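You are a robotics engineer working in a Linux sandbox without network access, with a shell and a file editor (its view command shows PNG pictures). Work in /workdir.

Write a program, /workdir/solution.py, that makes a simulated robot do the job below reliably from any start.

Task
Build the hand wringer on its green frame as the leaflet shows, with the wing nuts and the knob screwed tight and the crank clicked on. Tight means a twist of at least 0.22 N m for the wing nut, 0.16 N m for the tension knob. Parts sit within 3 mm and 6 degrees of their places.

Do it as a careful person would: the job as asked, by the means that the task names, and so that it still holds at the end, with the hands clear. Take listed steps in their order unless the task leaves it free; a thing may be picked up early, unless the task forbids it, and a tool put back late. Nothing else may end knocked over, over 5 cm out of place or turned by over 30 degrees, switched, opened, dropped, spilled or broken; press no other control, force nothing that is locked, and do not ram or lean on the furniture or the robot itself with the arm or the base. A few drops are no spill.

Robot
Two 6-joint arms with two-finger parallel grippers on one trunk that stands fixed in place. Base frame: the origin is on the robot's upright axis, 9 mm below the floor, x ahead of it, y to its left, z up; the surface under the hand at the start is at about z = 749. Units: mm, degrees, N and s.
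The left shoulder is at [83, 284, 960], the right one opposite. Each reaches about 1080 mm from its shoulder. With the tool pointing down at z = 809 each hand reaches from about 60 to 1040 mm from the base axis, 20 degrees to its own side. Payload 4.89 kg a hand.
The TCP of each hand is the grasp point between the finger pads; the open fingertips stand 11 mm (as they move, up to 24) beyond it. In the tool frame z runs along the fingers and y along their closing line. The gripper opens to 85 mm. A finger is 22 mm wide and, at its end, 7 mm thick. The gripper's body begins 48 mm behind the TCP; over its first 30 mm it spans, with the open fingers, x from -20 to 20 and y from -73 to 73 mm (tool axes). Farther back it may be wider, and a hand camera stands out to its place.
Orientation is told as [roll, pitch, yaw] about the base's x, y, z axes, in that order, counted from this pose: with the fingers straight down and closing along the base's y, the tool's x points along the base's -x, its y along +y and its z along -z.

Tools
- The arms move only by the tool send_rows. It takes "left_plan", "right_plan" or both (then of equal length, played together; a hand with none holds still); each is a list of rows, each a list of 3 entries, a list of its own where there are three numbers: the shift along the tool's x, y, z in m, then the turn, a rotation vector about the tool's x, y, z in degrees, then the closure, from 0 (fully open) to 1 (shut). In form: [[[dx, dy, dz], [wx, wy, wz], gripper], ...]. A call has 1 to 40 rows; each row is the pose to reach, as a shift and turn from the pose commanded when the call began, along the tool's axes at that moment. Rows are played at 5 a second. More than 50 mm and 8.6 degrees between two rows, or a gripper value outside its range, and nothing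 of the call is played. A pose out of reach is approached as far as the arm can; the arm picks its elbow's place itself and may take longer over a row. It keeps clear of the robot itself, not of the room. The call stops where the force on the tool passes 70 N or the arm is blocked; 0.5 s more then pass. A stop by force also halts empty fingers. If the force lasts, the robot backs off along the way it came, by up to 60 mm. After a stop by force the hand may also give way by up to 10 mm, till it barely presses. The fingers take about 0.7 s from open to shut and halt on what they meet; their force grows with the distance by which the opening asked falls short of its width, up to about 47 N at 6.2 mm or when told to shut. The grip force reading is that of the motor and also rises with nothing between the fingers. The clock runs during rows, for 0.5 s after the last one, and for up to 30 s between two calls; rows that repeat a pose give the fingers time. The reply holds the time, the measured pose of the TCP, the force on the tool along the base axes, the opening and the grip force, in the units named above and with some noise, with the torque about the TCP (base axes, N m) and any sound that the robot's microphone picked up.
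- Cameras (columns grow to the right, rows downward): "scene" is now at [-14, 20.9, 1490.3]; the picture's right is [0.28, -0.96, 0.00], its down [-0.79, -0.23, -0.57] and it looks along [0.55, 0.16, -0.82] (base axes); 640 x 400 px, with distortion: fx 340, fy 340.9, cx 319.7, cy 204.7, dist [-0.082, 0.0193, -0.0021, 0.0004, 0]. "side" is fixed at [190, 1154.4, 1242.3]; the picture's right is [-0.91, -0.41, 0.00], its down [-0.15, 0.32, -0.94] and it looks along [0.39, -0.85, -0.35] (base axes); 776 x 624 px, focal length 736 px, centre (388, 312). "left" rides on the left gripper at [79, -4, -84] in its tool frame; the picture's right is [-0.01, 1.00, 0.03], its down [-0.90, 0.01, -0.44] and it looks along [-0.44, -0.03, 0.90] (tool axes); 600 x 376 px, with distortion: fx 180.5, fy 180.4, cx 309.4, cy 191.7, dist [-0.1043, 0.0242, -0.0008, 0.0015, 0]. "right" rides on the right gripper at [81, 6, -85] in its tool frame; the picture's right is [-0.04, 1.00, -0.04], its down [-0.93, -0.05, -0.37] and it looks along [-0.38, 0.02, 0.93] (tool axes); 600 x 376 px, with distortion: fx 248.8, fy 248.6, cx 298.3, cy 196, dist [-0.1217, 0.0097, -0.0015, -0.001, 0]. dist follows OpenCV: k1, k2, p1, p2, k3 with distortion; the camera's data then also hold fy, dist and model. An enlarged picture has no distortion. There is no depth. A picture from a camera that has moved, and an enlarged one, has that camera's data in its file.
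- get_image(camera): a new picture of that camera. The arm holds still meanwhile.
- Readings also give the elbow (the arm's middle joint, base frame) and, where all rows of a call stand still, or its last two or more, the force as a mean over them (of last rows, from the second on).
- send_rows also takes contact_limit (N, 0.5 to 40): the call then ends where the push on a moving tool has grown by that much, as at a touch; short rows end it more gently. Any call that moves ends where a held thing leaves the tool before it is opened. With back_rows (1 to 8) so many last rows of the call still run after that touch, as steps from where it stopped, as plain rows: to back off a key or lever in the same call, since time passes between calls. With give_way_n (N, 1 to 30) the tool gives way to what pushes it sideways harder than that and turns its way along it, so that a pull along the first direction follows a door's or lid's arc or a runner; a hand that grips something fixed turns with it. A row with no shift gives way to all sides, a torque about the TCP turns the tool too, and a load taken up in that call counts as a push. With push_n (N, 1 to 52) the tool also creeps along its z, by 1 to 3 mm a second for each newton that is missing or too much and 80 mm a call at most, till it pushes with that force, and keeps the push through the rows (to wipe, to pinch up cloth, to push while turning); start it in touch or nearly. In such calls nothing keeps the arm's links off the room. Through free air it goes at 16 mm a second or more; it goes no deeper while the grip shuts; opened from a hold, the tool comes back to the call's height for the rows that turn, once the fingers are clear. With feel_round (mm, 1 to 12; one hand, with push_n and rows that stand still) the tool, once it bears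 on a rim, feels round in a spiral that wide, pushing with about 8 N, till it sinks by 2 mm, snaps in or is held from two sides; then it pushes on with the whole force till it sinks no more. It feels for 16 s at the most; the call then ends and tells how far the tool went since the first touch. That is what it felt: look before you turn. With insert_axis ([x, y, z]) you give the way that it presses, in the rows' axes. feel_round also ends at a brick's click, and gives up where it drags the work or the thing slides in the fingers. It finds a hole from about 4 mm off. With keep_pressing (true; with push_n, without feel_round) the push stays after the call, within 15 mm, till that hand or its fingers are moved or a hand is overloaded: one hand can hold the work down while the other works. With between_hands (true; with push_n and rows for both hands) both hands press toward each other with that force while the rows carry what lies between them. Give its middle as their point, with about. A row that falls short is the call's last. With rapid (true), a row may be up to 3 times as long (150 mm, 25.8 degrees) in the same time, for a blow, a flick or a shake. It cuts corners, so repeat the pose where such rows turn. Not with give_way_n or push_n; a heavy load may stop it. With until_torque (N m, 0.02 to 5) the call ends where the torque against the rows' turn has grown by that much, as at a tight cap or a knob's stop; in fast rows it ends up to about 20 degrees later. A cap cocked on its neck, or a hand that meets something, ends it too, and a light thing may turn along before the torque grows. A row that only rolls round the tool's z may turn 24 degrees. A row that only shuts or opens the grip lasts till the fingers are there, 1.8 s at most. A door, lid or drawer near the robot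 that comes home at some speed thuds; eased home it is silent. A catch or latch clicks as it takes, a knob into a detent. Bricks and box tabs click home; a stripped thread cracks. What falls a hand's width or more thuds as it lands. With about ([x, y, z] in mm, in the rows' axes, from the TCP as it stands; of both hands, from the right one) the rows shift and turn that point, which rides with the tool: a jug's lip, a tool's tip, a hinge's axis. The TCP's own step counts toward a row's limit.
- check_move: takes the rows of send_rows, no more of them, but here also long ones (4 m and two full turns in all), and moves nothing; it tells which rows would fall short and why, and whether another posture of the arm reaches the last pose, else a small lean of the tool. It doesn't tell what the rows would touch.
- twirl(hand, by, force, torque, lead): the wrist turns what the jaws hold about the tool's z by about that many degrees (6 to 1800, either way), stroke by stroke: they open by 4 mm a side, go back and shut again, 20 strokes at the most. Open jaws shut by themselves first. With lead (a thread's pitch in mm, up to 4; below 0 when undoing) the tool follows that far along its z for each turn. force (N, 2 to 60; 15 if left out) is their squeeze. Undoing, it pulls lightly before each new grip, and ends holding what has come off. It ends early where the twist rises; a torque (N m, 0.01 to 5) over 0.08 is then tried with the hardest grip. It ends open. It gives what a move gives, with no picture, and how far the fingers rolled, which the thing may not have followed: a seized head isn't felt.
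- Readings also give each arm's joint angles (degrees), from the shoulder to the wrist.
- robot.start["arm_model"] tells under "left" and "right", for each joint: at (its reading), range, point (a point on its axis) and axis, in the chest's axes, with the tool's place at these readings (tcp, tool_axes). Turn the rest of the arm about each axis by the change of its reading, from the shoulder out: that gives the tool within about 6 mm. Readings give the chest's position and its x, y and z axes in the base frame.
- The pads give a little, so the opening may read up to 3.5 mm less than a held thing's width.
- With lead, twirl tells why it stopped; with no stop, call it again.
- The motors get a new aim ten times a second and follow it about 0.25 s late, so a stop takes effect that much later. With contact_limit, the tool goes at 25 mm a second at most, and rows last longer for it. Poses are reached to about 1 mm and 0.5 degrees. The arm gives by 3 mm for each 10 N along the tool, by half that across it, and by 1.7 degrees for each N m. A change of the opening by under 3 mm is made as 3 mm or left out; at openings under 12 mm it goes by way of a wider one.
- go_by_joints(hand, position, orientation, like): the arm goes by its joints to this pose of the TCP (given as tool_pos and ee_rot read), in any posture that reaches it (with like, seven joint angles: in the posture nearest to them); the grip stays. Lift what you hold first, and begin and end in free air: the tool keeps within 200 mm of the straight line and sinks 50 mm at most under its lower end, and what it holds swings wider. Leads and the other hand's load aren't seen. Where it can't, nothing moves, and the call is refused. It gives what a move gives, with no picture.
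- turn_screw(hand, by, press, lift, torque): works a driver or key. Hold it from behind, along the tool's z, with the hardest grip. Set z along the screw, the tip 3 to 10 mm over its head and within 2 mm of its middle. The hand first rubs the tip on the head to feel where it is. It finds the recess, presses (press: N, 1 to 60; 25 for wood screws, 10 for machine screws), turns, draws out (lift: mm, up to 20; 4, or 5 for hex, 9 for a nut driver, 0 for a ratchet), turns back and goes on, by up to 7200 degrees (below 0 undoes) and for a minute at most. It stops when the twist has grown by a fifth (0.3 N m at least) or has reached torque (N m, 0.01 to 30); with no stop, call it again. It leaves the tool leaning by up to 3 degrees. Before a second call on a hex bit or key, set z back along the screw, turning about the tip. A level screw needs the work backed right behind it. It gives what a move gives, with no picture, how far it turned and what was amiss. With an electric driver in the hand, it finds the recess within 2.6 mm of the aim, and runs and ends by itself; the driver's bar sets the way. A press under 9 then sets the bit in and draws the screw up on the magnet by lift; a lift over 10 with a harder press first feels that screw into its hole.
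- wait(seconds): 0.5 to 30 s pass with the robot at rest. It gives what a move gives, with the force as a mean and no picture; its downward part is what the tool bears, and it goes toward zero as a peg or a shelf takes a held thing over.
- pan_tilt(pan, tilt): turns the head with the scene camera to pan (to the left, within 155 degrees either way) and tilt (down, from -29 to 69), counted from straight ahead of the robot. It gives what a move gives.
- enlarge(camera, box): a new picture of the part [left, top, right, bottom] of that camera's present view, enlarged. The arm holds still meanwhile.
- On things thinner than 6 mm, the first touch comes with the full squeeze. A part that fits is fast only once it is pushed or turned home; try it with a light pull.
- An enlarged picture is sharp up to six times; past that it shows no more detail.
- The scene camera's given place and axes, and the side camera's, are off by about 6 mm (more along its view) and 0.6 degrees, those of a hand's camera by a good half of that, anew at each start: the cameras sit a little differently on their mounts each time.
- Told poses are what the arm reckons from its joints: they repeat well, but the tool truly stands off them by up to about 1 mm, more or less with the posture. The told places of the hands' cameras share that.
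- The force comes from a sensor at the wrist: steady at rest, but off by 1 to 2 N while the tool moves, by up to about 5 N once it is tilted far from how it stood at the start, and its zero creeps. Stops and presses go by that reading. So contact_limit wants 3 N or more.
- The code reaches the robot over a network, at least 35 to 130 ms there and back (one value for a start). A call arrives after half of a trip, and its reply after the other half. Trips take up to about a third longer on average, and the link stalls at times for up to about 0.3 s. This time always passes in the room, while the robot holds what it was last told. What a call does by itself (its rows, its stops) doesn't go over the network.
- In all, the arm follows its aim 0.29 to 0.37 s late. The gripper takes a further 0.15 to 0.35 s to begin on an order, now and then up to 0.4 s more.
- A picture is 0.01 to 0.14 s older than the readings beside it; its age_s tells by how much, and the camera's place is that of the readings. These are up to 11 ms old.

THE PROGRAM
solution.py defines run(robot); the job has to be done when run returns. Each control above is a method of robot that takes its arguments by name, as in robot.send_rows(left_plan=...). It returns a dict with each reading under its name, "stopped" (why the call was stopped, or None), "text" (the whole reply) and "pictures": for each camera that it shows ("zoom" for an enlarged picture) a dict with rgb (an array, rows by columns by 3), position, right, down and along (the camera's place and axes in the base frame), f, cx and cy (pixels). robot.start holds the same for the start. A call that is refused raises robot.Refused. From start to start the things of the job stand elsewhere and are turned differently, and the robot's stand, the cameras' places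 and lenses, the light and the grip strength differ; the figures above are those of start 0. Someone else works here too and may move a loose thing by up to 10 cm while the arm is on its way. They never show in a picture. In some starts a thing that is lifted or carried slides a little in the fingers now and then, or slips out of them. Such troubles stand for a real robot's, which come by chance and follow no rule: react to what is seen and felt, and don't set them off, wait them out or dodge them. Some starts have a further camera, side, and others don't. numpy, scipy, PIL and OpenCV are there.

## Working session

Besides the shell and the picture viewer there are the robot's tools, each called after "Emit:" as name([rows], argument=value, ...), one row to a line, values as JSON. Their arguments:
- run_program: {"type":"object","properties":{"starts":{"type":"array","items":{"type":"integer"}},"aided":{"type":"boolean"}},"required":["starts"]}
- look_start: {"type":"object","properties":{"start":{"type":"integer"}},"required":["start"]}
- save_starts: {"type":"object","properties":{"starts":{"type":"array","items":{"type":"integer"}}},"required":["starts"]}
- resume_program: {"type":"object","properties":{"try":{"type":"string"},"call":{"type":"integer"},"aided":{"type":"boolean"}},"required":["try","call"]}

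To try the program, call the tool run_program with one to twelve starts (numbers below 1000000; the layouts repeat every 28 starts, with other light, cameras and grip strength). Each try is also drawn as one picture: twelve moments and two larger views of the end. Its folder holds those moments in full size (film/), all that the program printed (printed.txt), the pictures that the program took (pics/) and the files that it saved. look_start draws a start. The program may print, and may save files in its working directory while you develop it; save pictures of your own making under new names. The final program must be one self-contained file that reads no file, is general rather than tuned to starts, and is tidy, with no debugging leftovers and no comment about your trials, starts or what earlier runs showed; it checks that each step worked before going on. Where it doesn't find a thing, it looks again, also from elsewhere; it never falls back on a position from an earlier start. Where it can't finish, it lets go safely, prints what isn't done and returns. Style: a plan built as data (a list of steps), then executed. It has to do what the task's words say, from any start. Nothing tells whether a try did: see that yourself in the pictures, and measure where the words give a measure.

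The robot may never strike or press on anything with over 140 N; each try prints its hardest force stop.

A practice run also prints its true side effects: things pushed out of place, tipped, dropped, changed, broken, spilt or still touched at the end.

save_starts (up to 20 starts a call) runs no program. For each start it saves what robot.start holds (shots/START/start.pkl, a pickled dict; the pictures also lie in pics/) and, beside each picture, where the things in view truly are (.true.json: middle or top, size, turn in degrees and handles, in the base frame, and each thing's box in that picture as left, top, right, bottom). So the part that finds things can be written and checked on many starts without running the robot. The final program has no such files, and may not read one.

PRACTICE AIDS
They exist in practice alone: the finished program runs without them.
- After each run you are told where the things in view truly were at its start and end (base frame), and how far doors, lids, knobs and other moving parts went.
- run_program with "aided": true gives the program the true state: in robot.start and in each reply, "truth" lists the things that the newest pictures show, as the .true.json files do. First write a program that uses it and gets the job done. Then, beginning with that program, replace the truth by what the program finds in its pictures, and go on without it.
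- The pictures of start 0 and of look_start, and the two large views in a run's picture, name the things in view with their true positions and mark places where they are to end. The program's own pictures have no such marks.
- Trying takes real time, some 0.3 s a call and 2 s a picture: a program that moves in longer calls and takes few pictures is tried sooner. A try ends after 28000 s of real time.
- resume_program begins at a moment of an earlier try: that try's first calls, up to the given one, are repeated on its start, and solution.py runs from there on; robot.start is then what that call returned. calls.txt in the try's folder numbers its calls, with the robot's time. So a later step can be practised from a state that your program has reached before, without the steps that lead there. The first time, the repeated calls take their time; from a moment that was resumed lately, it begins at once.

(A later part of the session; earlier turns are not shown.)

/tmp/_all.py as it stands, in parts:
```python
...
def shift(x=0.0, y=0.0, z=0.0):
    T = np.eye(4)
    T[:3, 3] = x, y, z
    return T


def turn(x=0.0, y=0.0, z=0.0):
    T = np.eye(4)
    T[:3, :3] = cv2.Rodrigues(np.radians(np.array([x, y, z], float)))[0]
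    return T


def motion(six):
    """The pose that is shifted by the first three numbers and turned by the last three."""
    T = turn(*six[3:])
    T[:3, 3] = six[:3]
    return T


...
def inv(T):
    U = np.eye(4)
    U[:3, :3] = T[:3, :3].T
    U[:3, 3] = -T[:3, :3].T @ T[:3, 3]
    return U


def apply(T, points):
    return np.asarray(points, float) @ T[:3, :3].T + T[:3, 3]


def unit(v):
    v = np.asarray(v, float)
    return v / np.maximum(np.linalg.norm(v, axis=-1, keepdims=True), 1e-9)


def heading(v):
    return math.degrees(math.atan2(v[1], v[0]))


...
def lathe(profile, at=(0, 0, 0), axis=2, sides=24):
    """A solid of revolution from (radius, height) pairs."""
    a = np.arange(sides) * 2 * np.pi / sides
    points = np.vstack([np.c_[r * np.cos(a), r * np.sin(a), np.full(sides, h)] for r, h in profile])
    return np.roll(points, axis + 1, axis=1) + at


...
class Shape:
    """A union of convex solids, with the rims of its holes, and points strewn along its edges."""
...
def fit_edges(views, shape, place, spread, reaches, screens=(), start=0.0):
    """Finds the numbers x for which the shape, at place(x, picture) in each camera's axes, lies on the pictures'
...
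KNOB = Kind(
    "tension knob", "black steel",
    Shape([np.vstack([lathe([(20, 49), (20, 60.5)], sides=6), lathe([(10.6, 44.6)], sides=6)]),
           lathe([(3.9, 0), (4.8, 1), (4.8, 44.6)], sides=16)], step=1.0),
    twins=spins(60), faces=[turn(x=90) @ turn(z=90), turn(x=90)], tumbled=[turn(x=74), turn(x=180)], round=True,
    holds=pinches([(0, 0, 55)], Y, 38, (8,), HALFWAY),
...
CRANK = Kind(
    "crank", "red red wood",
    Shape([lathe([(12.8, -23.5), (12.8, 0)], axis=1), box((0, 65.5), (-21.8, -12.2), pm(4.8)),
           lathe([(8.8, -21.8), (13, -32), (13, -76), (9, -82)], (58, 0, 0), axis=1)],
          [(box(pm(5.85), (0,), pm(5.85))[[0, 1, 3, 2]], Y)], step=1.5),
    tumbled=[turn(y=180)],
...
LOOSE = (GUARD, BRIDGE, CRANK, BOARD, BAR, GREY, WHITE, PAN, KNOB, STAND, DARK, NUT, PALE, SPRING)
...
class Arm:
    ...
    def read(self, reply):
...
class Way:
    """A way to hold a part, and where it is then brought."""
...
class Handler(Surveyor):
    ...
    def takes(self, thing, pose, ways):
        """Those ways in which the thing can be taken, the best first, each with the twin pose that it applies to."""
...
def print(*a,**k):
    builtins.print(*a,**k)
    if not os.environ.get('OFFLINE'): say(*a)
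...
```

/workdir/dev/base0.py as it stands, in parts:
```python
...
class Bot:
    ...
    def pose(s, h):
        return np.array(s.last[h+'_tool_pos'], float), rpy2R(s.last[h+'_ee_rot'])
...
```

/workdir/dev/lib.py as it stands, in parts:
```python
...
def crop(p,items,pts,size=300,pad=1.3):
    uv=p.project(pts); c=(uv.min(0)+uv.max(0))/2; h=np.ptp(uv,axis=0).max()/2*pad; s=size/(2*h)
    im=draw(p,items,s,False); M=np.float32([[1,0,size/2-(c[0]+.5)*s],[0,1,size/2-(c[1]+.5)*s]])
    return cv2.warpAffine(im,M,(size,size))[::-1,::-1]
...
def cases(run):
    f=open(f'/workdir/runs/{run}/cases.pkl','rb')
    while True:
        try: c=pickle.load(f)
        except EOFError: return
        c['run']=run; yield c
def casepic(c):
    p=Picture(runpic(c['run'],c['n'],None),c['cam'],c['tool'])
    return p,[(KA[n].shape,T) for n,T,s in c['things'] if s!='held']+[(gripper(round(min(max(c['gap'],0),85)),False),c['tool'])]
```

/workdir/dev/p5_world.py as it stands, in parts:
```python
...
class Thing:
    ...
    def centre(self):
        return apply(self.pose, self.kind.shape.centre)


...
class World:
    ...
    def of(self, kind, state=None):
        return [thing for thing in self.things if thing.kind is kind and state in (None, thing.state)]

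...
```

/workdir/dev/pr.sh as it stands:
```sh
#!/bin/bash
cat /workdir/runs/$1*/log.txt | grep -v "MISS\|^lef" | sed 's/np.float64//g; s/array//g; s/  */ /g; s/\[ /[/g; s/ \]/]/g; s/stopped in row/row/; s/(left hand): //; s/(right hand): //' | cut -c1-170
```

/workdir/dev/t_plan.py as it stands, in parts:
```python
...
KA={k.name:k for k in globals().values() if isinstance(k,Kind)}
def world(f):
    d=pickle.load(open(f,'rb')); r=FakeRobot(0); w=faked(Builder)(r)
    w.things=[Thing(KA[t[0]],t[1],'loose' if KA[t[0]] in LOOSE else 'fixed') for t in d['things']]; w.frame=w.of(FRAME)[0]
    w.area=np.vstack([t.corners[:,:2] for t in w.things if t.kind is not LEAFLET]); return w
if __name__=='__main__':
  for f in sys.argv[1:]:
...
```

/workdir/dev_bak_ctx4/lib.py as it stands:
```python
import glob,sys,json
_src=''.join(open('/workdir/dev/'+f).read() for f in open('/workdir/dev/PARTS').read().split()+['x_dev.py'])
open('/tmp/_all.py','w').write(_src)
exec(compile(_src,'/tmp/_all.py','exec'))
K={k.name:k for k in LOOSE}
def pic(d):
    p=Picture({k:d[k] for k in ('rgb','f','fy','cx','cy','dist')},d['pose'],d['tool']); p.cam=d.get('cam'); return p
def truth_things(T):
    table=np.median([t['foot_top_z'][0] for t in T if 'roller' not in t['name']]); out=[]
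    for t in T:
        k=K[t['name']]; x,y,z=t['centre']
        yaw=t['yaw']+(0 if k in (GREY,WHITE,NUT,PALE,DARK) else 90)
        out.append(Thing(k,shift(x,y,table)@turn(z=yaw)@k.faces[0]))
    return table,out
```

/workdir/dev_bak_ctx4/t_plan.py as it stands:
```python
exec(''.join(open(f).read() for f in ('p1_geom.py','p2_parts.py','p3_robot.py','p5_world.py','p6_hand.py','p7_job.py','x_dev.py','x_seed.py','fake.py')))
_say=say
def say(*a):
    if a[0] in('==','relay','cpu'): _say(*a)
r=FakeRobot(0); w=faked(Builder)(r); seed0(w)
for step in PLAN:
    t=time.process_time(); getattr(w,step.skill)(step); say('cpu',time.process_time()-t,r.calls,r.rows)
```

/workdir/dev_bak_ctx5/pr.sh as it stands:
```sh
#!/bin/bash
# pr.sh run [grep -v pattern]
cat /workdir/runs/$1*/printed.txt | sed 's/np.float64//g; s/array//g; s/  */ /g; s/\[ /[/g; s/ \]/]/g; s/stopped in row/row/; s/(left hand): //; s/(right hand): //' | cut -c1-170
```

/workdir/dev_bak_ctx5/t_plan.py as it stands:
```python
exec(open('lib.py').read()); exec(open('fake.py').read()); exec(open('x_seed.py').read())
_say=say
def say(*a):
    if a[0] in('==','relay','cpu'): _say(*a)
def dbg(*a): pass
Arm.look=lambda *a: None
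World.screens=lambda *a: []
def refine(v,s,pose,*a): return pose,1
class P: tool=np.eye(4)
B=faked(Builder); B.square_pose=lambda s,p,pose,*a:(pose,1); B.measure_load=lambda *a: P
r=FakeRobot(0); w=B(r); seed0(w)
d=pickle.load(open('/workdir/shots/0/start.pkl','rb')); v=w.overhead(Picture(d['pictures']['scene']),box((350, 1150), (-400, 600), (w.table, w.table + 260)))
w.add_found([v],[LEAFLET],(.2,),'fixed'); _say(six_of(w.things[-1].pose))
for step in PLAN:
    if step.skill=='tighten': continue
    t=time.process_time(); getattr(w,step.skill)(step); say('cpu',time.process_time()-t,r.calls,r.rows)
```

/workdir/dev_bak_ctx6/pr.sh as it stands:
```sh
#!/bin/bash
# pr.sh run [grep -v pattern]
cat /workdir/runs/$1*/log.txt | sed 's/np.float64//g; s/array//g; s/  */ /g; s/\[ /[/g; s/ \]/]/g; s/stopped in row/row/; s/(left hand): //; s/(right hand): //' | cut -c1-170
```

View /tmp/m.png

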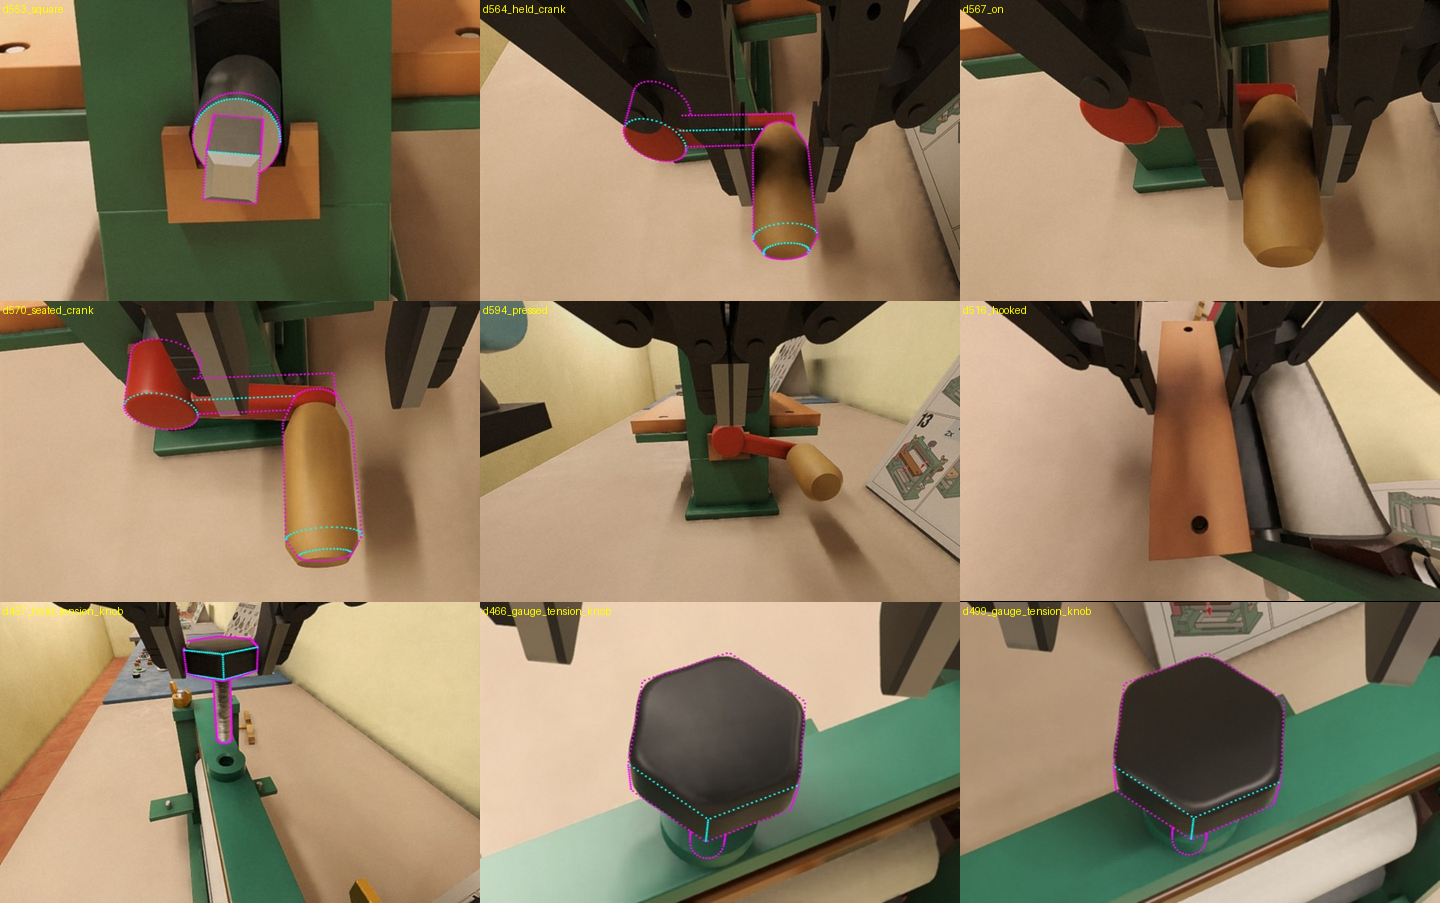

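```bash
cd /workdir/dev; cat meas.py | head -50; cat > t_x.py <<'E'
exec(open('/workdir/dev/lib.py').read())
ims=[]
for run in ('030_start31','030_start37'):
  for c in cases(run):
    if c['kind']=='tension knob' and c['what']!='gauge':
        p,scr=casepic(c); ims.append(crop(p,[(KNOB.shape,c['after'])],apply(c['after'],KNOB.shape.corners),440,1.25)); print(run,c['what'],c['n'],c['gap'])
Image.fromarray(np.vstack([np.hstack(ims[:3]),np.hstack(ims[3:6])])).save('/tmp/m.png')
E
python3 t_x.py; ./pr.sh 030_start37 | sed -n '/locate tension/,/DONE tension/p' | cut -c1-130
```

```text
import pickle, numpy as np, cv2, sys
sys.path.insert(0,'/workdir/dev')
from p1_geom import *
from PIL import Image
R0=np.diag([-1.,1,-1])
S={}
for r in ('005_start0','006_start0'):
    for s in pickle.load(open(f'/workdir/runs/{r}/shots.pkl','rb')):
        p=Picture(s['cam']); p.hand=s['hand']; p.name=s['name']; p.told=p.pose.copy(); S[s['name']]=p
def draw(p, items, scale=1, rot=True):
    im=cv2.resize(p.rgb,None,fx=scale,fy=scale,interpolation=cv2.INTER_CUBIC).copy()
    for shape,T in items:
        idx,uv,n,o=shown_edges(p,shape,inv(p.pose)@T,most=6000)
        for q,oo in zip(uv,o):
            q=(q+0.5)*scale-0.5
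            cv2.circle(im,(int(q[0]*16),int(q[1]*16)),12,(255,0,255) if oo else (0,255,255),-1,cv2.LINE_AA,4)
    return im[::-1,::-1] if rot else im
def sheet(ims,out,cols=2):
    h=max(i.shape[0] for i in ims); w=max(i.shape[1] for i in ims)
    W=np.zeros((h*((len(ims)+cols-1)//cols),w*cols,3),np.uint8)
    for k,i in enumerate(ims): W[k//cols*h:k//cols*h+i.shape[0],k%cols*w:k%cols*w+i.shape[1]]=i
    Image.fromarray(W).save(out)
def fitdims(build, D, free, views, T, pose_sp=(5,5,0.01,0.01,0.01,5), mount=None, pervw=0.3, reaches=(3,2,1.5,1,0.7,0.5), step=1.5, dsp=2.0, verbose=True):
    """joint fit: dims, pose, optional mounts per hand, small per-view shift"""
    D=dict(D); D0=dict(D); hands=['left','right']
    key=lambda p:(p.hand,)+tuple(p.told[:3,3].round(0))
    keys=sorted(set(key(p) for p in views))
    nf=len(free); n=nf+6+12+6*len(keys)
    sp=np.r_[[dsp]*nf,pose_sp,([4,4,4,.5,.5,.5]*2 if mount is not None else [1e-4]*12),[pervw,pervw,pervw,pervw/10,pervw/10,pervw/10]*len(keys)]
    x=np.zeros(n)
    base={id(p):(p.told if mount is not None else p.pose) for p in views}
    if mount is not None: x[nf+6:nf+18]=np.r_[mount['left'],mount['right']]
    def dims(x): return {**D0,**{k:D0[k]+x[i] for i,k in enumerate(free)}}
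    def corners(x):
        so,ri=build(dims(x)); return np.vstack(list(so)+[r for r,_ in ri])
    def cam(x,p):
        h=hands.index(p.hand); k=keys.index(key(p))
        return base[id(p)]@motion(x[nf+6+6*h:nf+12+6*h])@motion(x[nf+18+6*k:nf+24+6*k])
    for reach in reaches:
        sh=Shape(*build(dims(x)),step=step); M=[]
        for p in views:
            Tc=inv(cam(x,p))@T@motion(x[nf:nf+6])
            idx,uv,nr,o=shown_edges(p,sh,Tc,most=3000)
            if len(idx)<5: continue
            w=max(2,reach*p.f[0]/np.median(apply(Tc,sh.points[idx])[:,2]))
            off,st=edge_offsets(p,uv,nr,w)
            M.append((p,idx,nr,(uv*nr).sum(1)[:,None]+off,np.clip((st-1)/8,0,1),w))
        for nar in (.7,.5,.35):
            C0=corners(x); dC=[(corners(x+0.01*np.eye(n)[i])-C0) for i in range(nf)]
            A=np.diag(1/sp**2); b=-x/sp**2; rs=[]
030_start31 locate 449 50.4
030_start31 locate 453 38.9
030_start31 held 457 38.9
030_start37 locate 381 52.9
030_start37 locate 385 38.8
030_start37 held 388 38.8
 locate tension knob right 0.73 [0.07 -0.29 -0.46 -0.45 -0.84 -1.49]
 grip False 38.8 38 [0.1 0.25 -0.37 0.07 -0.07 0.18] [-1.1 0.3 -0.1]
 locate tension knob right 0.83 [-1.03 -0.38 0.36 0.36 0.54 4.52]
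== tension knob right 2.47 (([33.15, -16.43, 0.]), 63.642672877147355)
 in hand [0.64, 0.61, 0.48, 0.64, 0.64, 0.64] 0.77 [-0.24 0.35 -0.14 0.28 -0.99 0.03 0.01] 
 guide 0.79 [0.05 -0.32 -0.19 0. 0.01 -0.03]
 feed False [0.25 -0.04 9.37 0.14 0.02 -56.77] [-1.5 -0.3 -0.4] [0. -0.14 -0.12] None
 turned [0.23 0.63 7.57 0.06 -0.06 -106.63] [-1.1 -0.2 0.] [0.16 -0.02 0.09]
 let go 52.4 [-0.3 -1.2 0.2] None
 seen 0.75 [2.55 -1.96 10.41 0.01 0.06 -50.15] 
 turn [3.41 1.34 9.68 0.49 0.27 -150.64] F [-3.2 7.5 3.3] T [0.15 -0.17 0.02] gap 38.8 -134.9 857.1 
 seen 0.75 [2.93 -1.16 7.6 -0.02 0.04 -150.02] 
 turn [3.48 1.4 7.68 0.66 0.17 -150.84] F [-3. 7.2 -0.1] T [0. -0.16 0.] gap 38.8 -135.2 872.9 
 seen 0.7 [2.9 -1.06 6.41 0.03 0. -150.31] 
 turn [2.95 1.14 7.28 0.19 0.33 -150.84] F [-5.1 6.6 3.1] T [-0.11 -0.26 0.04] gap 38.8 -135.2 888.6 
 seen 0.73 [2.98 -1.11 5.35 0. 0.2 -150.2] 
 turn [3.47 1.24 5.78 0.53 0.14 -150.74] F [1.2 5.5 2.7] T [0.06 -0.09 0.02] gap 38.8 -135.1 904.2 
 seen 0.76 [3.17 -1.47 4.19 0.05 -0.13 -150.55] 
 turn [-1.03 1.87 5.18 0.25 0.67 -40.94] F [-0.2 -1. 1.5] T [0.12 0.04 -0.15] gap 38.8 -25.3 917.1 row 18 the torque grew by the a
 more [-0.93 1.8 5.18 0.22 0.57 -42.04] F [0.3 -0.5 0.3] T [0.05 0.05 0.17] gap 38.8 -26.4 918.0 
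 more [-0.91 1.92 5.18 0.23 0.57 -44.14] F [1.1 -0.6 0.2] T [0.09 0.12 0.2] gap 38.8 -28.5 918.9 
 more [-0.88 2.04 5.18 0.24 0.57 -46.14] F [1.4 -0.5 0.6] T [0.08 0.17 0.22] gap 38.8 -30.5 919.8 
 more [-0.76 2.05 5.18 0.25 0.56 -48.24] F [0.8 -0.7 0.9] T [0.12 0.06 0.24] gap 38.8 -32.6 920.7 
 more [-0.72 2.14 5.18 0.31 0.65 -50.04] F [-0.4 2.1 0.6] T [0.08 0.1 0.28] gap 38.8 -34.3 921.6 
 seen 0.66 [-1.26 2.67 4.88 0.22 0.6 -50.54] 
DONE tension knob 430 924.6 892 61
```

View /tmp/m.png

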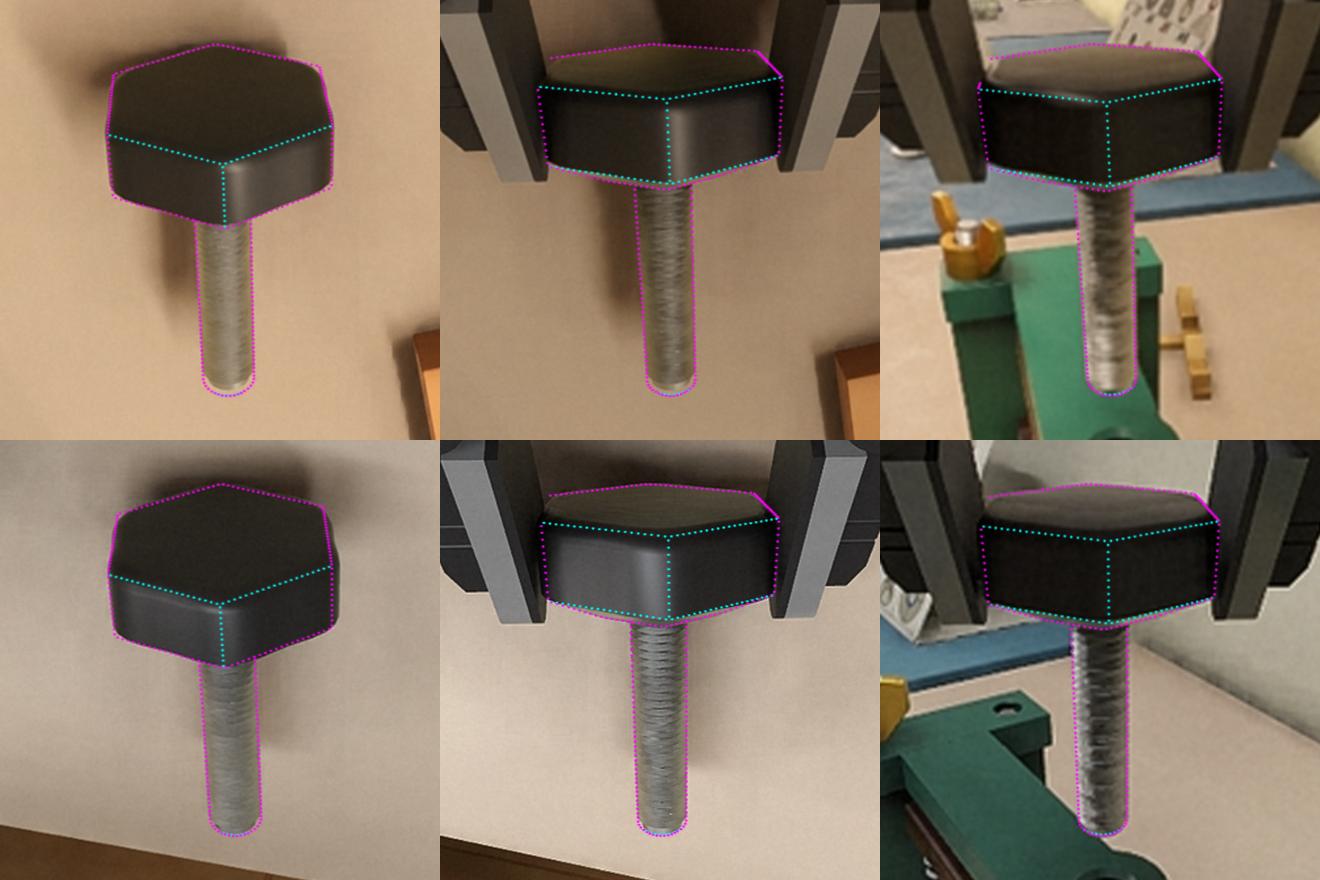

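```bash
cd /workdir/dev; cat > t_x.py <<'E'
exec(open('/workdir/dev/lib.py').read())
def hexa(flat,corner,z):
    # flat: half width across flats; corner: radius at the rounded corners
    u=(corner-flat*math.cos(math.pi/6))/math.sin(math.pi/6)
    return np.vstack([apply(turn(z=a),[(corner,s*(flat-corner*math.cos(math.pi/6))*2,z) for s in (-1,1)]) for a in range(0,360,60)])
def shape(f,c,e,z0,z1,r,tip):
    return Shape([np.vstack([hexa(f,c,z0),hexa(f,c,z1-e),hexa(f-e,c-e,z1),lathe([(10.6,44.6)],sides=6)]),lathe([(r-.9,tip),(r,tip+1),(r,44.6)],sides=16)],step=1.0)
D=[]
for run in ('030_start31','030_start37'):
  g=0
  for c in cases(run):
    if c['kind']=='tension knob':
        p,scr=casepic(c); F=[T for n,T,s in c['things'] if n=='frame'][0]; T=c['after']
        if c['what']=='gauge':
            g+=1
            if g not in (1,2,6): continue
            ray=unit(apply(T,(0,0,58))-p.pose[:3,3]); off=(F-T)[:2,3]; k=off@ray[:2]/(ray[:2]@ray[:2])
            T=shift(*F[:2,3],T[2,3]+k*ray[2])@turn(z=heading(T[:3,0])); sp=(.003,.003,3,.001,.001,8); print(run,c['n'],round(k,1),round(T[2,3]-F[2,3]-191,1),(off-k*ray[:2]))
            D.append((p,scr,T,sp,None,F))
        elif c['what']=='locate':
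            T=T.copy(); T[2,3]=F[2,3]+19.5; D.append((p,scr,T,(5,5,.003,8,.001,8),turn(z=heading(T[:3,2])),F))
def score(v,show=False):
    s=shape(*v); tot=[]
    for p,scr,T,sp,ax,F in D:
        pivot=shift(*apply(T,s.centre))
        if ax is not None: pivot[:3,:3]=ax[:3,:3]
        rest=inv(pivot)@T
        f=fit_edges([p],s,lambda x,p:shift(x[6],x[7])@inv(p.pose)@pivot@motion(x[:6])@rest,sp+(.02,.005),(2,1,.6),scr[-1:]); tot.append(f.merit)
        if show: print(round(f.merit,2),round(f.support,2),f.x,round(T[2,3]+f.x[2]-F[2,3]-191,1))
    return np.mean(tot)
v=np.array([17.4,19.5,1.2,49,60.5,4.8,0]); best=score(v); print(best)
for st in (.6,.3,.3):
  for i in range(7):
    for sg in (1,-1):
        for _ in range(4):
            u=v.copy(); u[i]+=sg*st*(0.5 if i in(0,5) else 1); q=score(u)
            if q>best: v,best=u,q
            else: break
  print(v,best)
score(v,True)
E
time python3 t_x.py
```

```text
030_start31 466 5.6 5.4 [0.17 0.26]
030_start31 473 4.6 4.2 [0.21 0.36]
030_start31 499 7.8 -1.4 [0.72 0.97]
030_start37 398 6.3 5.0 [-0.43 -0.43]
030_start37 405 4.6 4.2 [-0.27 -0.5 ]
030_start37 430 5.9 -0.3 [-0.48 -0.43]
0.3891607402223751
[18.3 20.1  1.8 48.4 60.5  5.1  0.6] 0.4892392820706264
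[18.3  20.1   1.8  48.4  60.5   4.95  0.3 ] 0.49481268849870874
[18.3  20.1   1.8  48.4  60.5   4.95  0.3 ] 0.49481268849870874
0.53 0.82 [-0.95  0.02 -0.   -1.46  0.    0.07  0.    0.  ] -171.5
0.77 0.91 [-0.31 -0.09 -0.   -0.02  0.   -0.24  0.    0.  ] -171.5
0.48 0.61 [-0.   -0.    1.    0.   -0.   -0.78  0.04  0.  ] 6.4
0.39 0.45 [-0.   -0.    1.37  0.    0.   -1.43  0.03 -0.  ] 5.5
0.31 0.25 [-0.   -0.    2.91  0.   -0.    2.56 -0.01 -0.  ] 1.5
0.56 0.9 [ 0.16 -0.16 -0.    1.02  0.   -0.55  0.    0.  ] -171.5
0.82 0.94 [ 0.08 -0.06  0.   -4.56  0.    0.04 -0.   -0.  ] -171.5
0.36 0.38 [ 0.    0.    1.08 -0.    0.    1.09 -0.01 -0.  ] 6.1
0.35 0.35 [ 0.    0.    1.19 -0.    0.    3.77 -0.02 -0.  ] 5.4
0.37 0.32 [ 0.    0.    2.69 -0.    0.   -0.53  0.01  0.  ] 2.4
real	0m6.948s
user	0m7.250s
sys	0m0.092s
```

```bash
cd /workdir/dev; sed -i 's/sp+(.02,.005)/sp+(.5,.005)/; s/v=np.array(\[17.4,19.5,1.2,49,60.5,4.8,0\])/v=np.array([18.3,20.4,1.5,48.7,60.5,4.9,0.3])/' t_x.py; cat >> t_x.py <<'E'
s=shape(*v); ims=[]
for p,scr,T,sp,ax,F in D:
    pivot=shift(*apply(T,s.centre))
    if ax is not None: pivot[:3,:3]=ax[:3,:3]
    rest=inv(pivot)@T; pl=lambda x,p:shift(x[6],x[7])@inv(p.pose)@pivot@motion(x[:6])@rest
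    f=fit_edges([p],s,pl,sp+(.5,.005),(2,1,.6),scr[-1:]); U=p.pose@pl(f.x,p); ims.append(crop(p,[(s,U)],apply(U,s.corners),380,1.2))
Image.fromarray(np.vstack([np.hstack(ims[:3]),np.hstack(ims[5:8])])).save('/tmp/m.png')
E
python3 t_x.py | tail -14
```

```text
0.5351939481457559
[18.3 19.8  1.5 48.1 60.5  4.9  0.3] 0.5609596930627405
[18.3 19.8  1.5 48.4 60.5  4.9  0.3] 0.5659815305118925
[18.3 19.8  1.5 48.4 60.5  4.9  0.3] 0.5659815305118925
0.52 0.77 [-0.99 -0.07 -0.   -3.    0.   -0.04  0.05  0.  ] -171.5
0.72 0.91 [-0.33 -0.18 -0.   -0.07  0.   -0.2   0.1   0.  ] -171.5
0.57 0.88 [-0.    0.    0.89  0.    0.   -0.18  0.33  0.  ] 6.3
0.55 0.75 [ 0.   -0.    1.18  0.    0.   -0.    0.4  -0.  ] 5.3
0.52 0.85 [ 0.   -0.    2.25 -0.   -0.   -0.13 -0.99  0.  ] 0.9
0.54 0.89 [ 0.11 -0.29 -0.    0.16  0.   -0.64  0.11  0.  ] -171.5
0.75 0.94 [ 0.04  0.11  0.   -3.77  0.    0.15 -0.16 -0.  ] -171.5
0.5 0.78 [ 0.   -0.    0.68  0.    0.   -0.77 -0.65 -0.  ] 5.7
0.49 0.68 [ 0.   -0.    1.07  0.    0.   -0.32 -0.62 -0.  ] 5.3
0.51 0.59 [ 0.   -0.    2.08  0.    0.   -0.3   0.8   0.  ] 1.8
```

View /tmp/m.png

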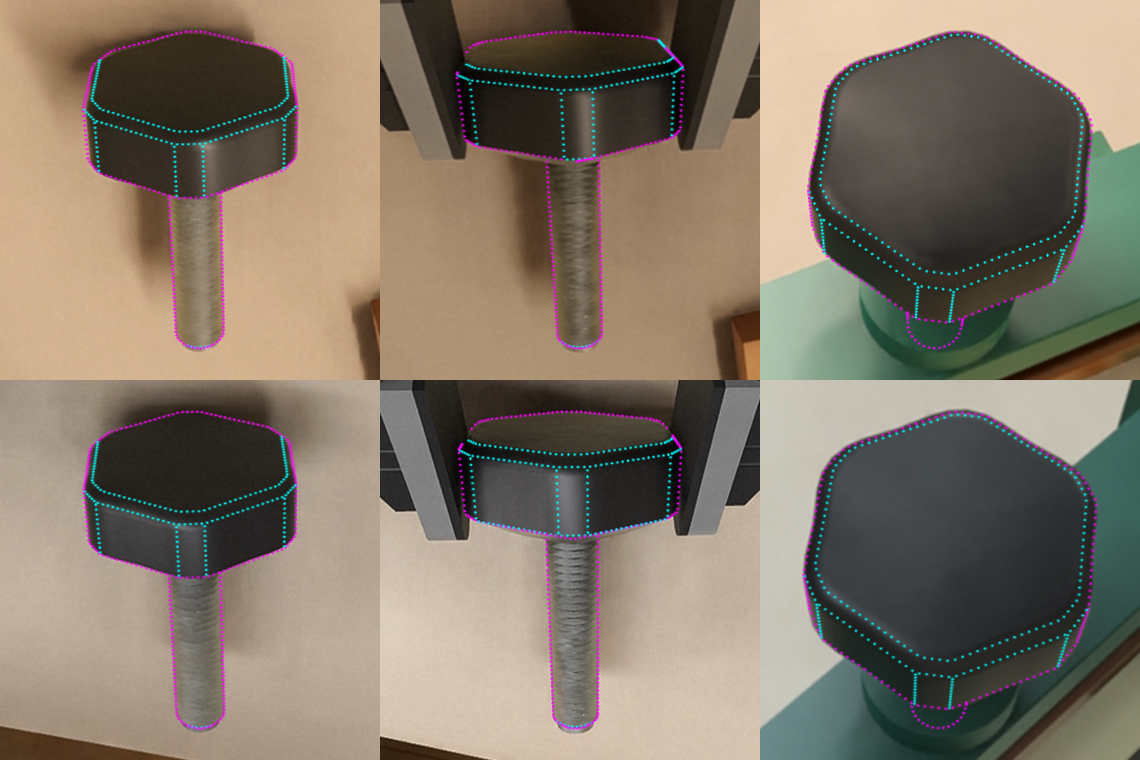

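```bash
cd /workdir/dev; ./pr.sh 030_start33 | sed -n '/DONE top bridge/,/DONE tension/p' | cut -c1-135 | awk '/^ turn /{n++; if(n>9 && n%5) next} /^ more/{m++; if(m>6) next} {print}' | uniq
```

```text
DONE top bridge 391 795.1 820 87
 locate wing nut left 0.98 [3.69 -0.13 0.89 -0.3 -3.35 -4.8]
Fitting the wing nut: the wing nut has to be taken in another way.
 locate wing nut left 0.98 [0.43 2.4 1.33 -0.63 -2.99 -12.47]
 grip False 40.0 39.8 [0.24 0.22 0.06 -0.19 0.08 0.15] [-0.7 -0.2 0.4]
 locate wing nut left 0.98 [-0.82 0.11 -0.64 0.03 -1.6 0.79]
== wing nut left 5.53 (([-22.46, 48. , 0.]), 25.077209073321118)
 in hand [0.8, 0.8, 0.79, 0.8, 0.8, 0.82] 0.92 [0.21 -0.58 -0.26 -0.19 5.14 0.69 -0.1] TRUE[-0.9 -1.4 -0.2]
 guide 0.86 [-0.13 -1.47 0.8 -0.01 0. 0.02]
 feed True [0.3 0.33 16.4 0.12 -0.04 -0.02] [-1. -1.4 3.3] [0.27 -0.25 -0.04] None
 in hand [0.86, 0.86, 0.86, 0.86, 0.86, 0.86] 0.97 [0.41 -0.02 -0.53 -0.3 -0.46 -0.4 -0.07] TRUE[-0.6 -1.6 -0.9]
 feed True [1.38 -0.17 17.06 -0.21 0.16 0.01] [-0.9 -1.6 3.4] [0.34 -0.33 -0.08] None
 in hand [0.86, 0.86, 0.86, 0.86, 0.86, 0.86] 0.98 [-0.09 -0.04 0.06 -0.21 -0.08 -0.17 0.01] TRUE[-1.7 -1.1 -1.2]
 feed True [-2.68 1.02 8.85 -0.12 0.09 -0.27] [-1.1 2. 3.] [0.28 -0.26 -0.1] None
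 turned [-1.88 1.29 8.88 -0.17 0.19 -50.17] [1.9 9.8 7.5] [0.12 -0.2 -0.16]
 let go 52.8 [0.1 -0.2 2.5] None
 seen 1.0 [-0.92 0.08 8.63 -0.05 0.07 -110.42] TRUE[-0.6 -0.1 -0.7]
 turn [-0.64 0.98 7.84 0.23 0.02 -44.78] F [-0.2 3.5 0.4] T [-0.05 -0.02 0.04] gap 40.0 -134.8 859.0 
 turn [-0.66 0.89 7.34 0.4 0.17 -44.78] F [-0.8 3.9 0.] T [-0.05 -0.04 0.05] gap 40.0 -134.7 868.1 
 turn [-0.59 1.2 6.64 0.4 0.17 -45.08] F [-1.3 3.2 0.5] T [0.02 -0.03 0.02] gap 40.0 -135.0 877.3 
 seen 0.99 [-0.93 1.49 6. 0.12 0.02 -45.05] TRUE[-0.7 -1.5 -0.]
 turn [-0.56 1.26 6.24 0.36 0.07 -44.78] F [-1.4 2.5 -0.2] T [0.05 -0.06 0.03] gap 40.0 -134.7 885.8 
 turn [-0.66 1.25 5.54 0.36 0.07 -44.98] F [-1.2 2.7 0.] T [0.02 -0.02 0.03] gap 40.0 -134.9 894.8 
 turn [-0.74 1.04 4.94 0.36 0.07 -44.68] F [-1.8 3.6 -0.1] T [-0.04 -0.02 0.04] gap 40.0 -134.6 903.4 
 seen 0.99 [-1.18 1.44 4.25 0.11 0.07 -44.61] TRUE[-0.5 -1.5 -0.3]
 turn [-0.51 1.2 4.44 0.46 0.03 -44.88] F [0.9 3.8 -0.2] T [0.03 0. 0.03] gap 40.0 -134.8 912.8 
 turn [-0.57 1.28 3.94 0.23 0.02 -44.88] F [-1. 3.7 2.] T [-0.09 -0.1 0.04] gap 40.0 -135.0 922.3 
 turn [-0.67 1.35 2.74 0.36 0.07 -45.08] F [1.9 3.3 -0.3] T [0.06 -0.01 0.05] gap 40.0 -135.0 932.9 
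 seen 0.98 [-1.14 1.57 2.37 0.14 0.04 -44.88] TRUE[-0.5 -1.6 -0.4]
 turn [-0.78 0.72 2.54 0.19 -0.08 -44.58] F [-0.7 3.4 0.1] T [-0.02 0. 0.04] gap 40.0 -134.6 941.8 
 more [-0.92 0.86 1.74 0.36 -0.35 119.72] F [-0.2 0.6 -0.2] T [-0.12 0.02 0.33] gap 40.0 29.8 958.3 
 more [-0.78 0.72 1.54 0.25 -0.29 117.72] F [0.1 -0.3 -0.2] T [0.06 0.03 0.32] gap 40.0 27.8 959.2 
 more [-0.8 0.77 1.54 0.34 -0.36 115.52] F [0.3 -0.1 -0.7] T [0.16 0.13 0.23] gap 40.0 25.6 961.1 
 more [-0.79 0.77 1.44 0.33 -0.36 114.02] F [0.3 0. -3.] T [0.02 0.05 0.45] gap 40.0 24.1 962.0 
 seen 0.98 [-1.15 1.46 1.63 0.27 -0.27 113.62] TRUE[-0.5 -1.4 -0.7]
Fitting the wing nut: the wing nut is not screwed down.
 seen 0.99 [-0.82 1.34 1.5 -0.01 -0.02 113.62] TRUE[-0.8 -1.4 -0.5]
 more [-1.22 0.95 0.74 -0.03 0.16 111.72] F [1. -0.3 -2.6] T [0.36 0.28 0.14] gap 40.0 21.5 978.0 
 more [-1.03 0.96 0.74 -0.03 0.16 110.02] F [0.3 -0.1 -3.3] T [-0.06 0.01 0.54] gap 40.0 19.8 978.9 
 seen 0.98 [-0.9 1.35 1.49 -0.04 0.15 110.45] TRUE[-0.7 -1.4 -0.5]
DONE wing nut 491 983.8 997 91
relay wing nut right 39.8 6.0 [348.5 -42.88 754.39 90. 0. 0.]
 locate wing nut right 0.91 [-2.88 -0.81 -0.42 -0.01 -1.15 0.11]
 grip False 40.0 39.8 [0.37 0.2 0.02 -0. 0.05 0.07] [-0.6 -1.2 0.7]
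 locate wing nut right 0.96 [-0.61 0.32 -0.74 -0.03 -2.39 1.32]
 in hand [0.79, 0.79, 0.79, 0.79, 0.79, 0.79] 0.99 [-0.18 -0.25 -0.38 -0.08 -0.09 -0.2 0.14] TRUE[0.3 -0.6 0.3]
 set down [0.1 -0.33 -0.13 0.06 -0.01 1.67] [-0.1 -1.2 3.2]
 let go 53.6 [-0.6 -1.1 -0.4] None
 locate wing nut right 0.91 [-4.99 -0.21 0.63 0. -1.81 -19.95]
 grip False 39.3 39.8 [-0.22 -0.12 -0.12 0.12 -0.01 -0.02] [0.5 -0.7 -0.9]
 locate wing nut right 0.96 [-0.61 -0.04 -0.41 0.17 -0.41 -1.03]
== wing nut right 3.53 (([48.06, -22.33, 0.]), 65.07720907332111)
 in hand [0.76, 0.76, 0.76, 0.76, 0.76, 0.76] 0.87 [-0.32 -0.57 1.08 -0.33 0.55 0.19 0.18] TRUE[-0.3 -1.3 0.]
 guide 0.98 [-0.62 0.55 -0.01 0. 0.01 0.02]
Fitting the wing nut: the wing nut slipped from the fingers.
 seated 0.09 1.45 [-1.39 0.35 -0.27 -0.03 0.01 -0.] TRUE[23.1 11.3 -29.8]
 seated 0.06 1.9 [1.24 -1.45 0.04 -0.01 0.01 0.] TRUE[23.1 11.3 -29.8]
found again wing nut 0.54 [535.48 536.76 754.38] [-0.06 1. -0.]
Fitting the wing nut: there is no room to take the wing nut.
DONE wing nut 547 1101.8 1098 103
Fitting the tension knob: there is no room to take the tension knob.
DONE tension knob 553 1111.5 1105 103
```

```bash
cd /workdir/dev; ./pr.sh 030_start33 | sed -n '/DONE pressure/,/DONE gear/p' | cut -c1-150; ./pr.sh 030_start33 | grep -B4 -A2 "HEARD 100"; echo; ./pr.sh 030_start32 | sed -n '/SURVEY/,$p' | uniq | cut -c1-150;  sed -n '52,60p' ../runs/030_start32/calls.txt
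```

```text
DONE pressure bar 239 498.0 523 61
 locate gear guard left 0.84 [2.28 3.25 1.16 -0.08 -0.01 -1.37]
 grip False 64.0 64 [0.12 -0.11 -0.39 -0.13 -0.23 -0.03] [-0.4 -0.1 -0.4]
 locate gear guard left 0.87 [-0.4 0.13 1.13 -0.04 -0.02 -0.08]
== gear guard left 0.0 release at 0.0
 in hand [0.86, 0.86, 0.86, 0.76, 0.86, 0.86] 0.99 [0.23 -0.26 -0.36 0.12 0.16 0.38 -0.19] TRUE[0.2 -2. -0.2]
 in hand [0.9, 0.9, 0.77, 0.9, 0.9, 0.9] 0.99 [0.12 0.04 -0.11 -0.01 0.01 0.02 -0.08] TRUE[-0.1 -1.9 0.5]
 guide 0.9 [-1.62 0.8 0.55 -0.01 -0.01 0.]
 feed True [-0.04 0.2 9.76 -0.04 0.35 0.01] [0.1 0.2 0.8] [0.01 -0.06 0.] None
 in hand [0.93, 0.55, 0.25, 0.46, 0.51, 0.94] 0.95 [0.09 -0.09 -0.17 0.04 -0.87 -0.08 -0.08] TRUE[-0.9 -2.5 -0.4]
 feed True [1.45 0.16 10.03 -0.17 0.01 0.09] [-1.1 0.8 0.7] [-0.04 -0.04 0.] None
 in hand [0.81, 0.18, 0.62, 0.38, 0.37, 0.88] 0.89 [0.2 -0.04 2.47 -0.02 -1.44 0.03 -0.01] TRUE[-0.7 -3.5 2.4]
 feed True [0.09 0.04 7.16 0.17 -0.37 -0.04] [0.4 0.8 0.8] [-0.09 -0.07 0.] None
 in hand [0.71, 0.57, 0.22, 0.4, 0.2, 0.75] 0.83 [0.52 -0.09 -1.67 -0.1 18.74 0.18 -0.39] TRUE[0.4 10.3 -2.5]
Fitting the gear guard: the gear guard does not go in as it is held.
 in hand [0.3, 0.76, 0.85, 0.75, 0.76, 0.86] 0.98 [-1.29 0.16 -0.98 0.1 -16.31 -0.1 0.31] TRUE[-0.6 -1.5 -0.]
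 in hand [0.82, 0.83, 0.82, 0.75, 0.82, 0.83] 0.94 [-0.15 0.07 0.15 -0.04 -0.01 -0.05 0.11] TRUE[-0.3 -1.8 -0.3]
 set down [0.42 0.87 0.66 0.23 -0.03 0.01] [0.2 0.4 -0.2]
 let go 77.2 [-0.5 0.7 0.3] None
 locate gear guard left 0.85 [0.58 0.25 -0.48 -0.01 -0.06 0.14]
 grip False 64.4 64 [-0.26 0.35 -0.45 0.04 0.19 0.14] [-0.6 0.1 0.]
 locate gear guard left 0.92 [-1.01 0.01 0.7 -0.06 -0.04 -0.21]
Fitting the gear guard: the gear guard slipped from the fingers.
found again gear guard 0.89 [452.72 411.65 760.24] [0. 1. 0.]
relay gear guard left 64 3.0 [468.5 366.47 745.39 0. 0. 0.]
 locate gear guard left 0.86 [3.31 0.52 0.42 -0.02 0.45 -0.01]
 grip False 64.0 64 [0.26 -0.29 -0.47 0.02 0.02 -0.03] [-1.2 -0.6 0.7]
 locate gear guard left 0.77 [-0.09 0.05 -0.24 0. 0.16 0.]
Fitting the gear guard: the gear guard slipped from the fingers.
found again gear guard 0.72 [314.15 318.19 760.32] [-0. -1. 0.]
relay gear guard left 64 8.0 [448.5 312.62 760.29 -90. -0. -0.]
 locate gear guard left 0.98 [-3.42 -0.52 -1.04 0. 1.61 0.02]
 grip False 64.0 64 [0.12 -0.08 -0.58 0.07 -0.01 -0.18] [-0.8 -0.1 5.]
 locate gear guard left 0.9 [-0.04 0.32 0.02 -0.02 0.18 0.02]
 in hand [0.76, 0.75, 0.76, 0.63, 0.65, 0.76] 0.86 [-0.35 -0.04 0.02 0.25 -0.14 0.19 0.05] TRUE[-0.3 0.2 0.1]
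 in hand [0.76, 0.64, 0.76, 0.76, 0.64, 0.77] 0.86 [-0.06 -0.01 0.08 0.19 -0.11 0.04 0.01] TRUE[-0.6 0.2 0.2]
 set down [0.52 -0.53 0.04 -0.06 -0.05 0.19] [0.1 1.7 0.3]
 let go 77.2 [0.2 1.7 -0.1] None
relay gear guard left 64 3.0 [448.5 366.47 745.39 0. 0. 0.]
 locate gear guard left 0.98 [-0.81 -0.62 0.26 -0.02 -0.23 -0.04]
 grip False 64.0 64 [-0.28 -0.03 -0.18 -0.19 -0.12 0.14] [-1.8 -0.5 1.1]
 locate gear guard left 0.94 [-0.56 -0.12 -0.13 0.01 -0.1 -0.04]
 HEARD 325 thud
Fitting the gear guard: the gear guard slipped from the fingers.
found again gear guard 0.89 [473.16 376.17 760.19] [-0. 1. -0.]
relay gear guard left 64 3.0 [468.5 366.47 745.39 0. 0. 0.]
 locate gear guard left 0.79 [2.62 -0.45 -0.65 0.02 0.3 -0.01]
 grip False 64.4 64 [-0.11 -0.11 -0.4 -0.03 -0.12 0.12] [-1.3 -0.7 2.]
 locate gear guard left 0.79 [0.12 0.77 0.71 0. 0.28 0.]
 in hand [0.8, 0.53, 0.5, 0.53, 0.8, 0.8] 0.82 [-0.78 -0.44 -0.64 0.08 0.01 0.04 0.] TRUE[-0.6 0. -0.5]
 in hand [0.83, 0.83, 0.79, 0.83, 0.79, 0.83] 0.86 [0.02 -0.04 0.03 0.1 0.04 0.1 -0.01] TRUE[-0.4 -0.2 -0.5]
 set down [-0.1 -0.55 1.65 -0.13 0.06 0.19] [-0.6 0.2 0.8]
 let go 77.6 [-0.6 0. 0.8] None
 locate gear guard left 0.61 [-0.61 0.78 -0.12 0.01 -0.05 -0.51]
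 grip False 64.4 64 [0.14 0.03 -0.3 -0.05 -0.09 0.19] [0.5 0.5 0.2]
 locate gear guard left 0.49 [-0.46 0.14 0.3 -0.02 -0.04 -0.11]
Fitting the gear guard: the fingers did not close on the gear guard.
found again gear guard 0.88 [468.35 366.28 799.29] [-0. -0. 1.]
 locate gear guard left 0.97 [0.45 -0.5 -0.33 0.07 0.04 -0.03]
 grip False 64.0 64 [-0.48 -0.02 0.03 -0.16 -0.27 0.1] [0.3 0.7 0.3]
 locate gear guard left 0.97 [0.47 -0.2 0.58 0.06 0.01 -0.09]
== gear guard left 0.0 release at 0.0
 in hand [0.86, 0.85, 0.59, 0.79, 0.86, 0.86] 0.99 [-0.38 -0.25 -0.45 0. 0.15 -0. 0.19] TRUE[-0.3 -0.4 -0.9]
 in hand [0.85, 0.85, 0.66, 0.84, 0.85, 0.86] 0.99 [-0.03 0.03 0.08 -0. -0.11 -0.01 0.02] TRUE[-0.3 0.7 -0.]
 guide 0.67 [-0.85 0.63 0.21 0.01 0. -0.03]
 feed False [0.1 -0.25 0.65 0.06 0.07 -0.12] [-0.8 0.3 4.9] [0.03 0.05 0.04] None
 let go 77.2 [0.5 0.4 0.4] None
 seated 0.99 1.13 [-0.08 1. 0.03 0.44 0.24 -0.35] TRUE[-0.8 0.1 0.8]
DONE gear guard 375 768.1 786 85
 in hand [0.79, 0.79, 0.79, 0.79, 0.79, 0.8] 0.87 [0.1 -0.02 -0.1 -0.02 0.37 0.12 -0.04] TRUE[-0.5 -1.1 -1.2]
 feed True [1.1 0.85 78.04 0.23 0.39 0.08] [-0.3 2.9 2.] [0.06 -0.02 0.06] None
 in hand [0.74, 0.75, 0.74, 0.74, 0.74, 0.75] 0.85 [0. 0.04 0.06 -0.19 0.1 -0.12 0.01] TRUE[-0.8 -1. -1.]
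 feed True [0.88 1.6 77.89 -0.15 -0.51 -0.01] [-0.8 -0.7 1.6] [0.07 -0.12 -0.01] None
 HEARD 100 thud
 let go 36.4 [-0.1 -0.2 1.6] thud
 seated 0.83 1.34 [-0.32 1.29 0.44 0.03 0.03 0.09] TRUE[-1.4 0.2 0.1]

SURVEY 50 139.6 155 38
 locate drip pan left 0.96 [-0.31 -0.48 -0.01 0.02 -0. -0.1]
 grip False 52.0 52 [0.3 0.37 -0.33 0.09 0.12 0.2] [-0.1 0. 0.4]
 locate drip pan left 0.76 [-0.77 -0.11 0.23 -0.02 0. -0.02]
== drip pan left 0.0 release at 0.0
 HEARD 58 thud
Fitting the drip pan: the drip pan slipped from the fingers.
found again drip pan 0.5 [813.45 -19.12 756.92] [-0. -0. 1.]
Fitting the drip pan: there is no room to take the drip pan.
Not fitted: drip pan, pale bearing block, pale bearing block, grey roller, white roller, dark bearing block, dark bearing block, coil spring, coil spr
52 149.3 s enlarge
53 150.9 s send_rows
54 153.4 s send_rows
55 155.4 s send_rows
56 155.6 s enlarge
57 157.1 s send_rows
58 162.7 s send_rows
59 164.3 s send_rows
60 165.8 s send_rows
```

```bash
cd /workdir/dev
cat > plot.py <<'E'
def plot(w,f='/tmp/w.png',extra=()):
    im=np.full((800,1400,3),255,np.uint8); P=lambda p:np.c_[800-p[:,1],1000-p[:,0]].astype(np.int32)
    cv2.polylines(im,[cv2.convexHull(P(w.area))],True,(200,200,200))
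    for t in list(w.things)+list(extra):
        for s in t.kind.shape.solids: cv2.polylines(im,[cv2.convexHull(P(apply(t.pose,s)))],True,(0,0,0) if t.state!='loose' else (200,0,0))
        if t.state=='loose': cv2.putText(im,t.kind.name.split()[-1],tuple(P(t.centre[None])[0].tolist()),0,.45,(0,0,255))
    return im
E
cat > t_x.py <<'E'
exec(open('/workdir/dev/t_plan.py').read().split("if __name__")[0].replace("'loose' if KA[t[0]] in LOOSE else 'fixed'","t[2]")); exec(open('plot.py').read())
ims=[]
for f,kind in (('030_start33/state_5',KNOB),('030_start37/state_2',CRANK)):
    w=world(f'../runs/{f}.pkl'); t=w.of(kind)[0]; print(t.centre,t.pose[:3,:3]); ims.append(plot(w))
    ch=[Way(0,arm,g) for arm in w.arms for g in (*kind.holds,*kind.others)]
    print([(a.arm.name,a.grasp.width,a.grasp.cost) for a,_,_ in itertools.islice(w.takes(t,t.pose,ch),5)])
Image.fromarray(np.vstack(ims)).resize((980,1120)).save('/tmp/m.png')
E
sed -i "s/'loose' if KA\[t\[0\]\] in LOOSE else 'fixed'/t[2]/" t_plan.py; python3 t_x.py
```

```text
[ 343.79 -210.77  764.65] [[ 0.    0.62 -0.78]
 [ 0.    0.78  0.62]
 [ 1.   -0.01  0.  ]]
[]
[872.38 -72.71 757.04] [[ 0.87 -0.5   0.  ]
 [ 0.5   0.87 -0.  ]
 [-0.    0.    1.  ]]
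[]
```

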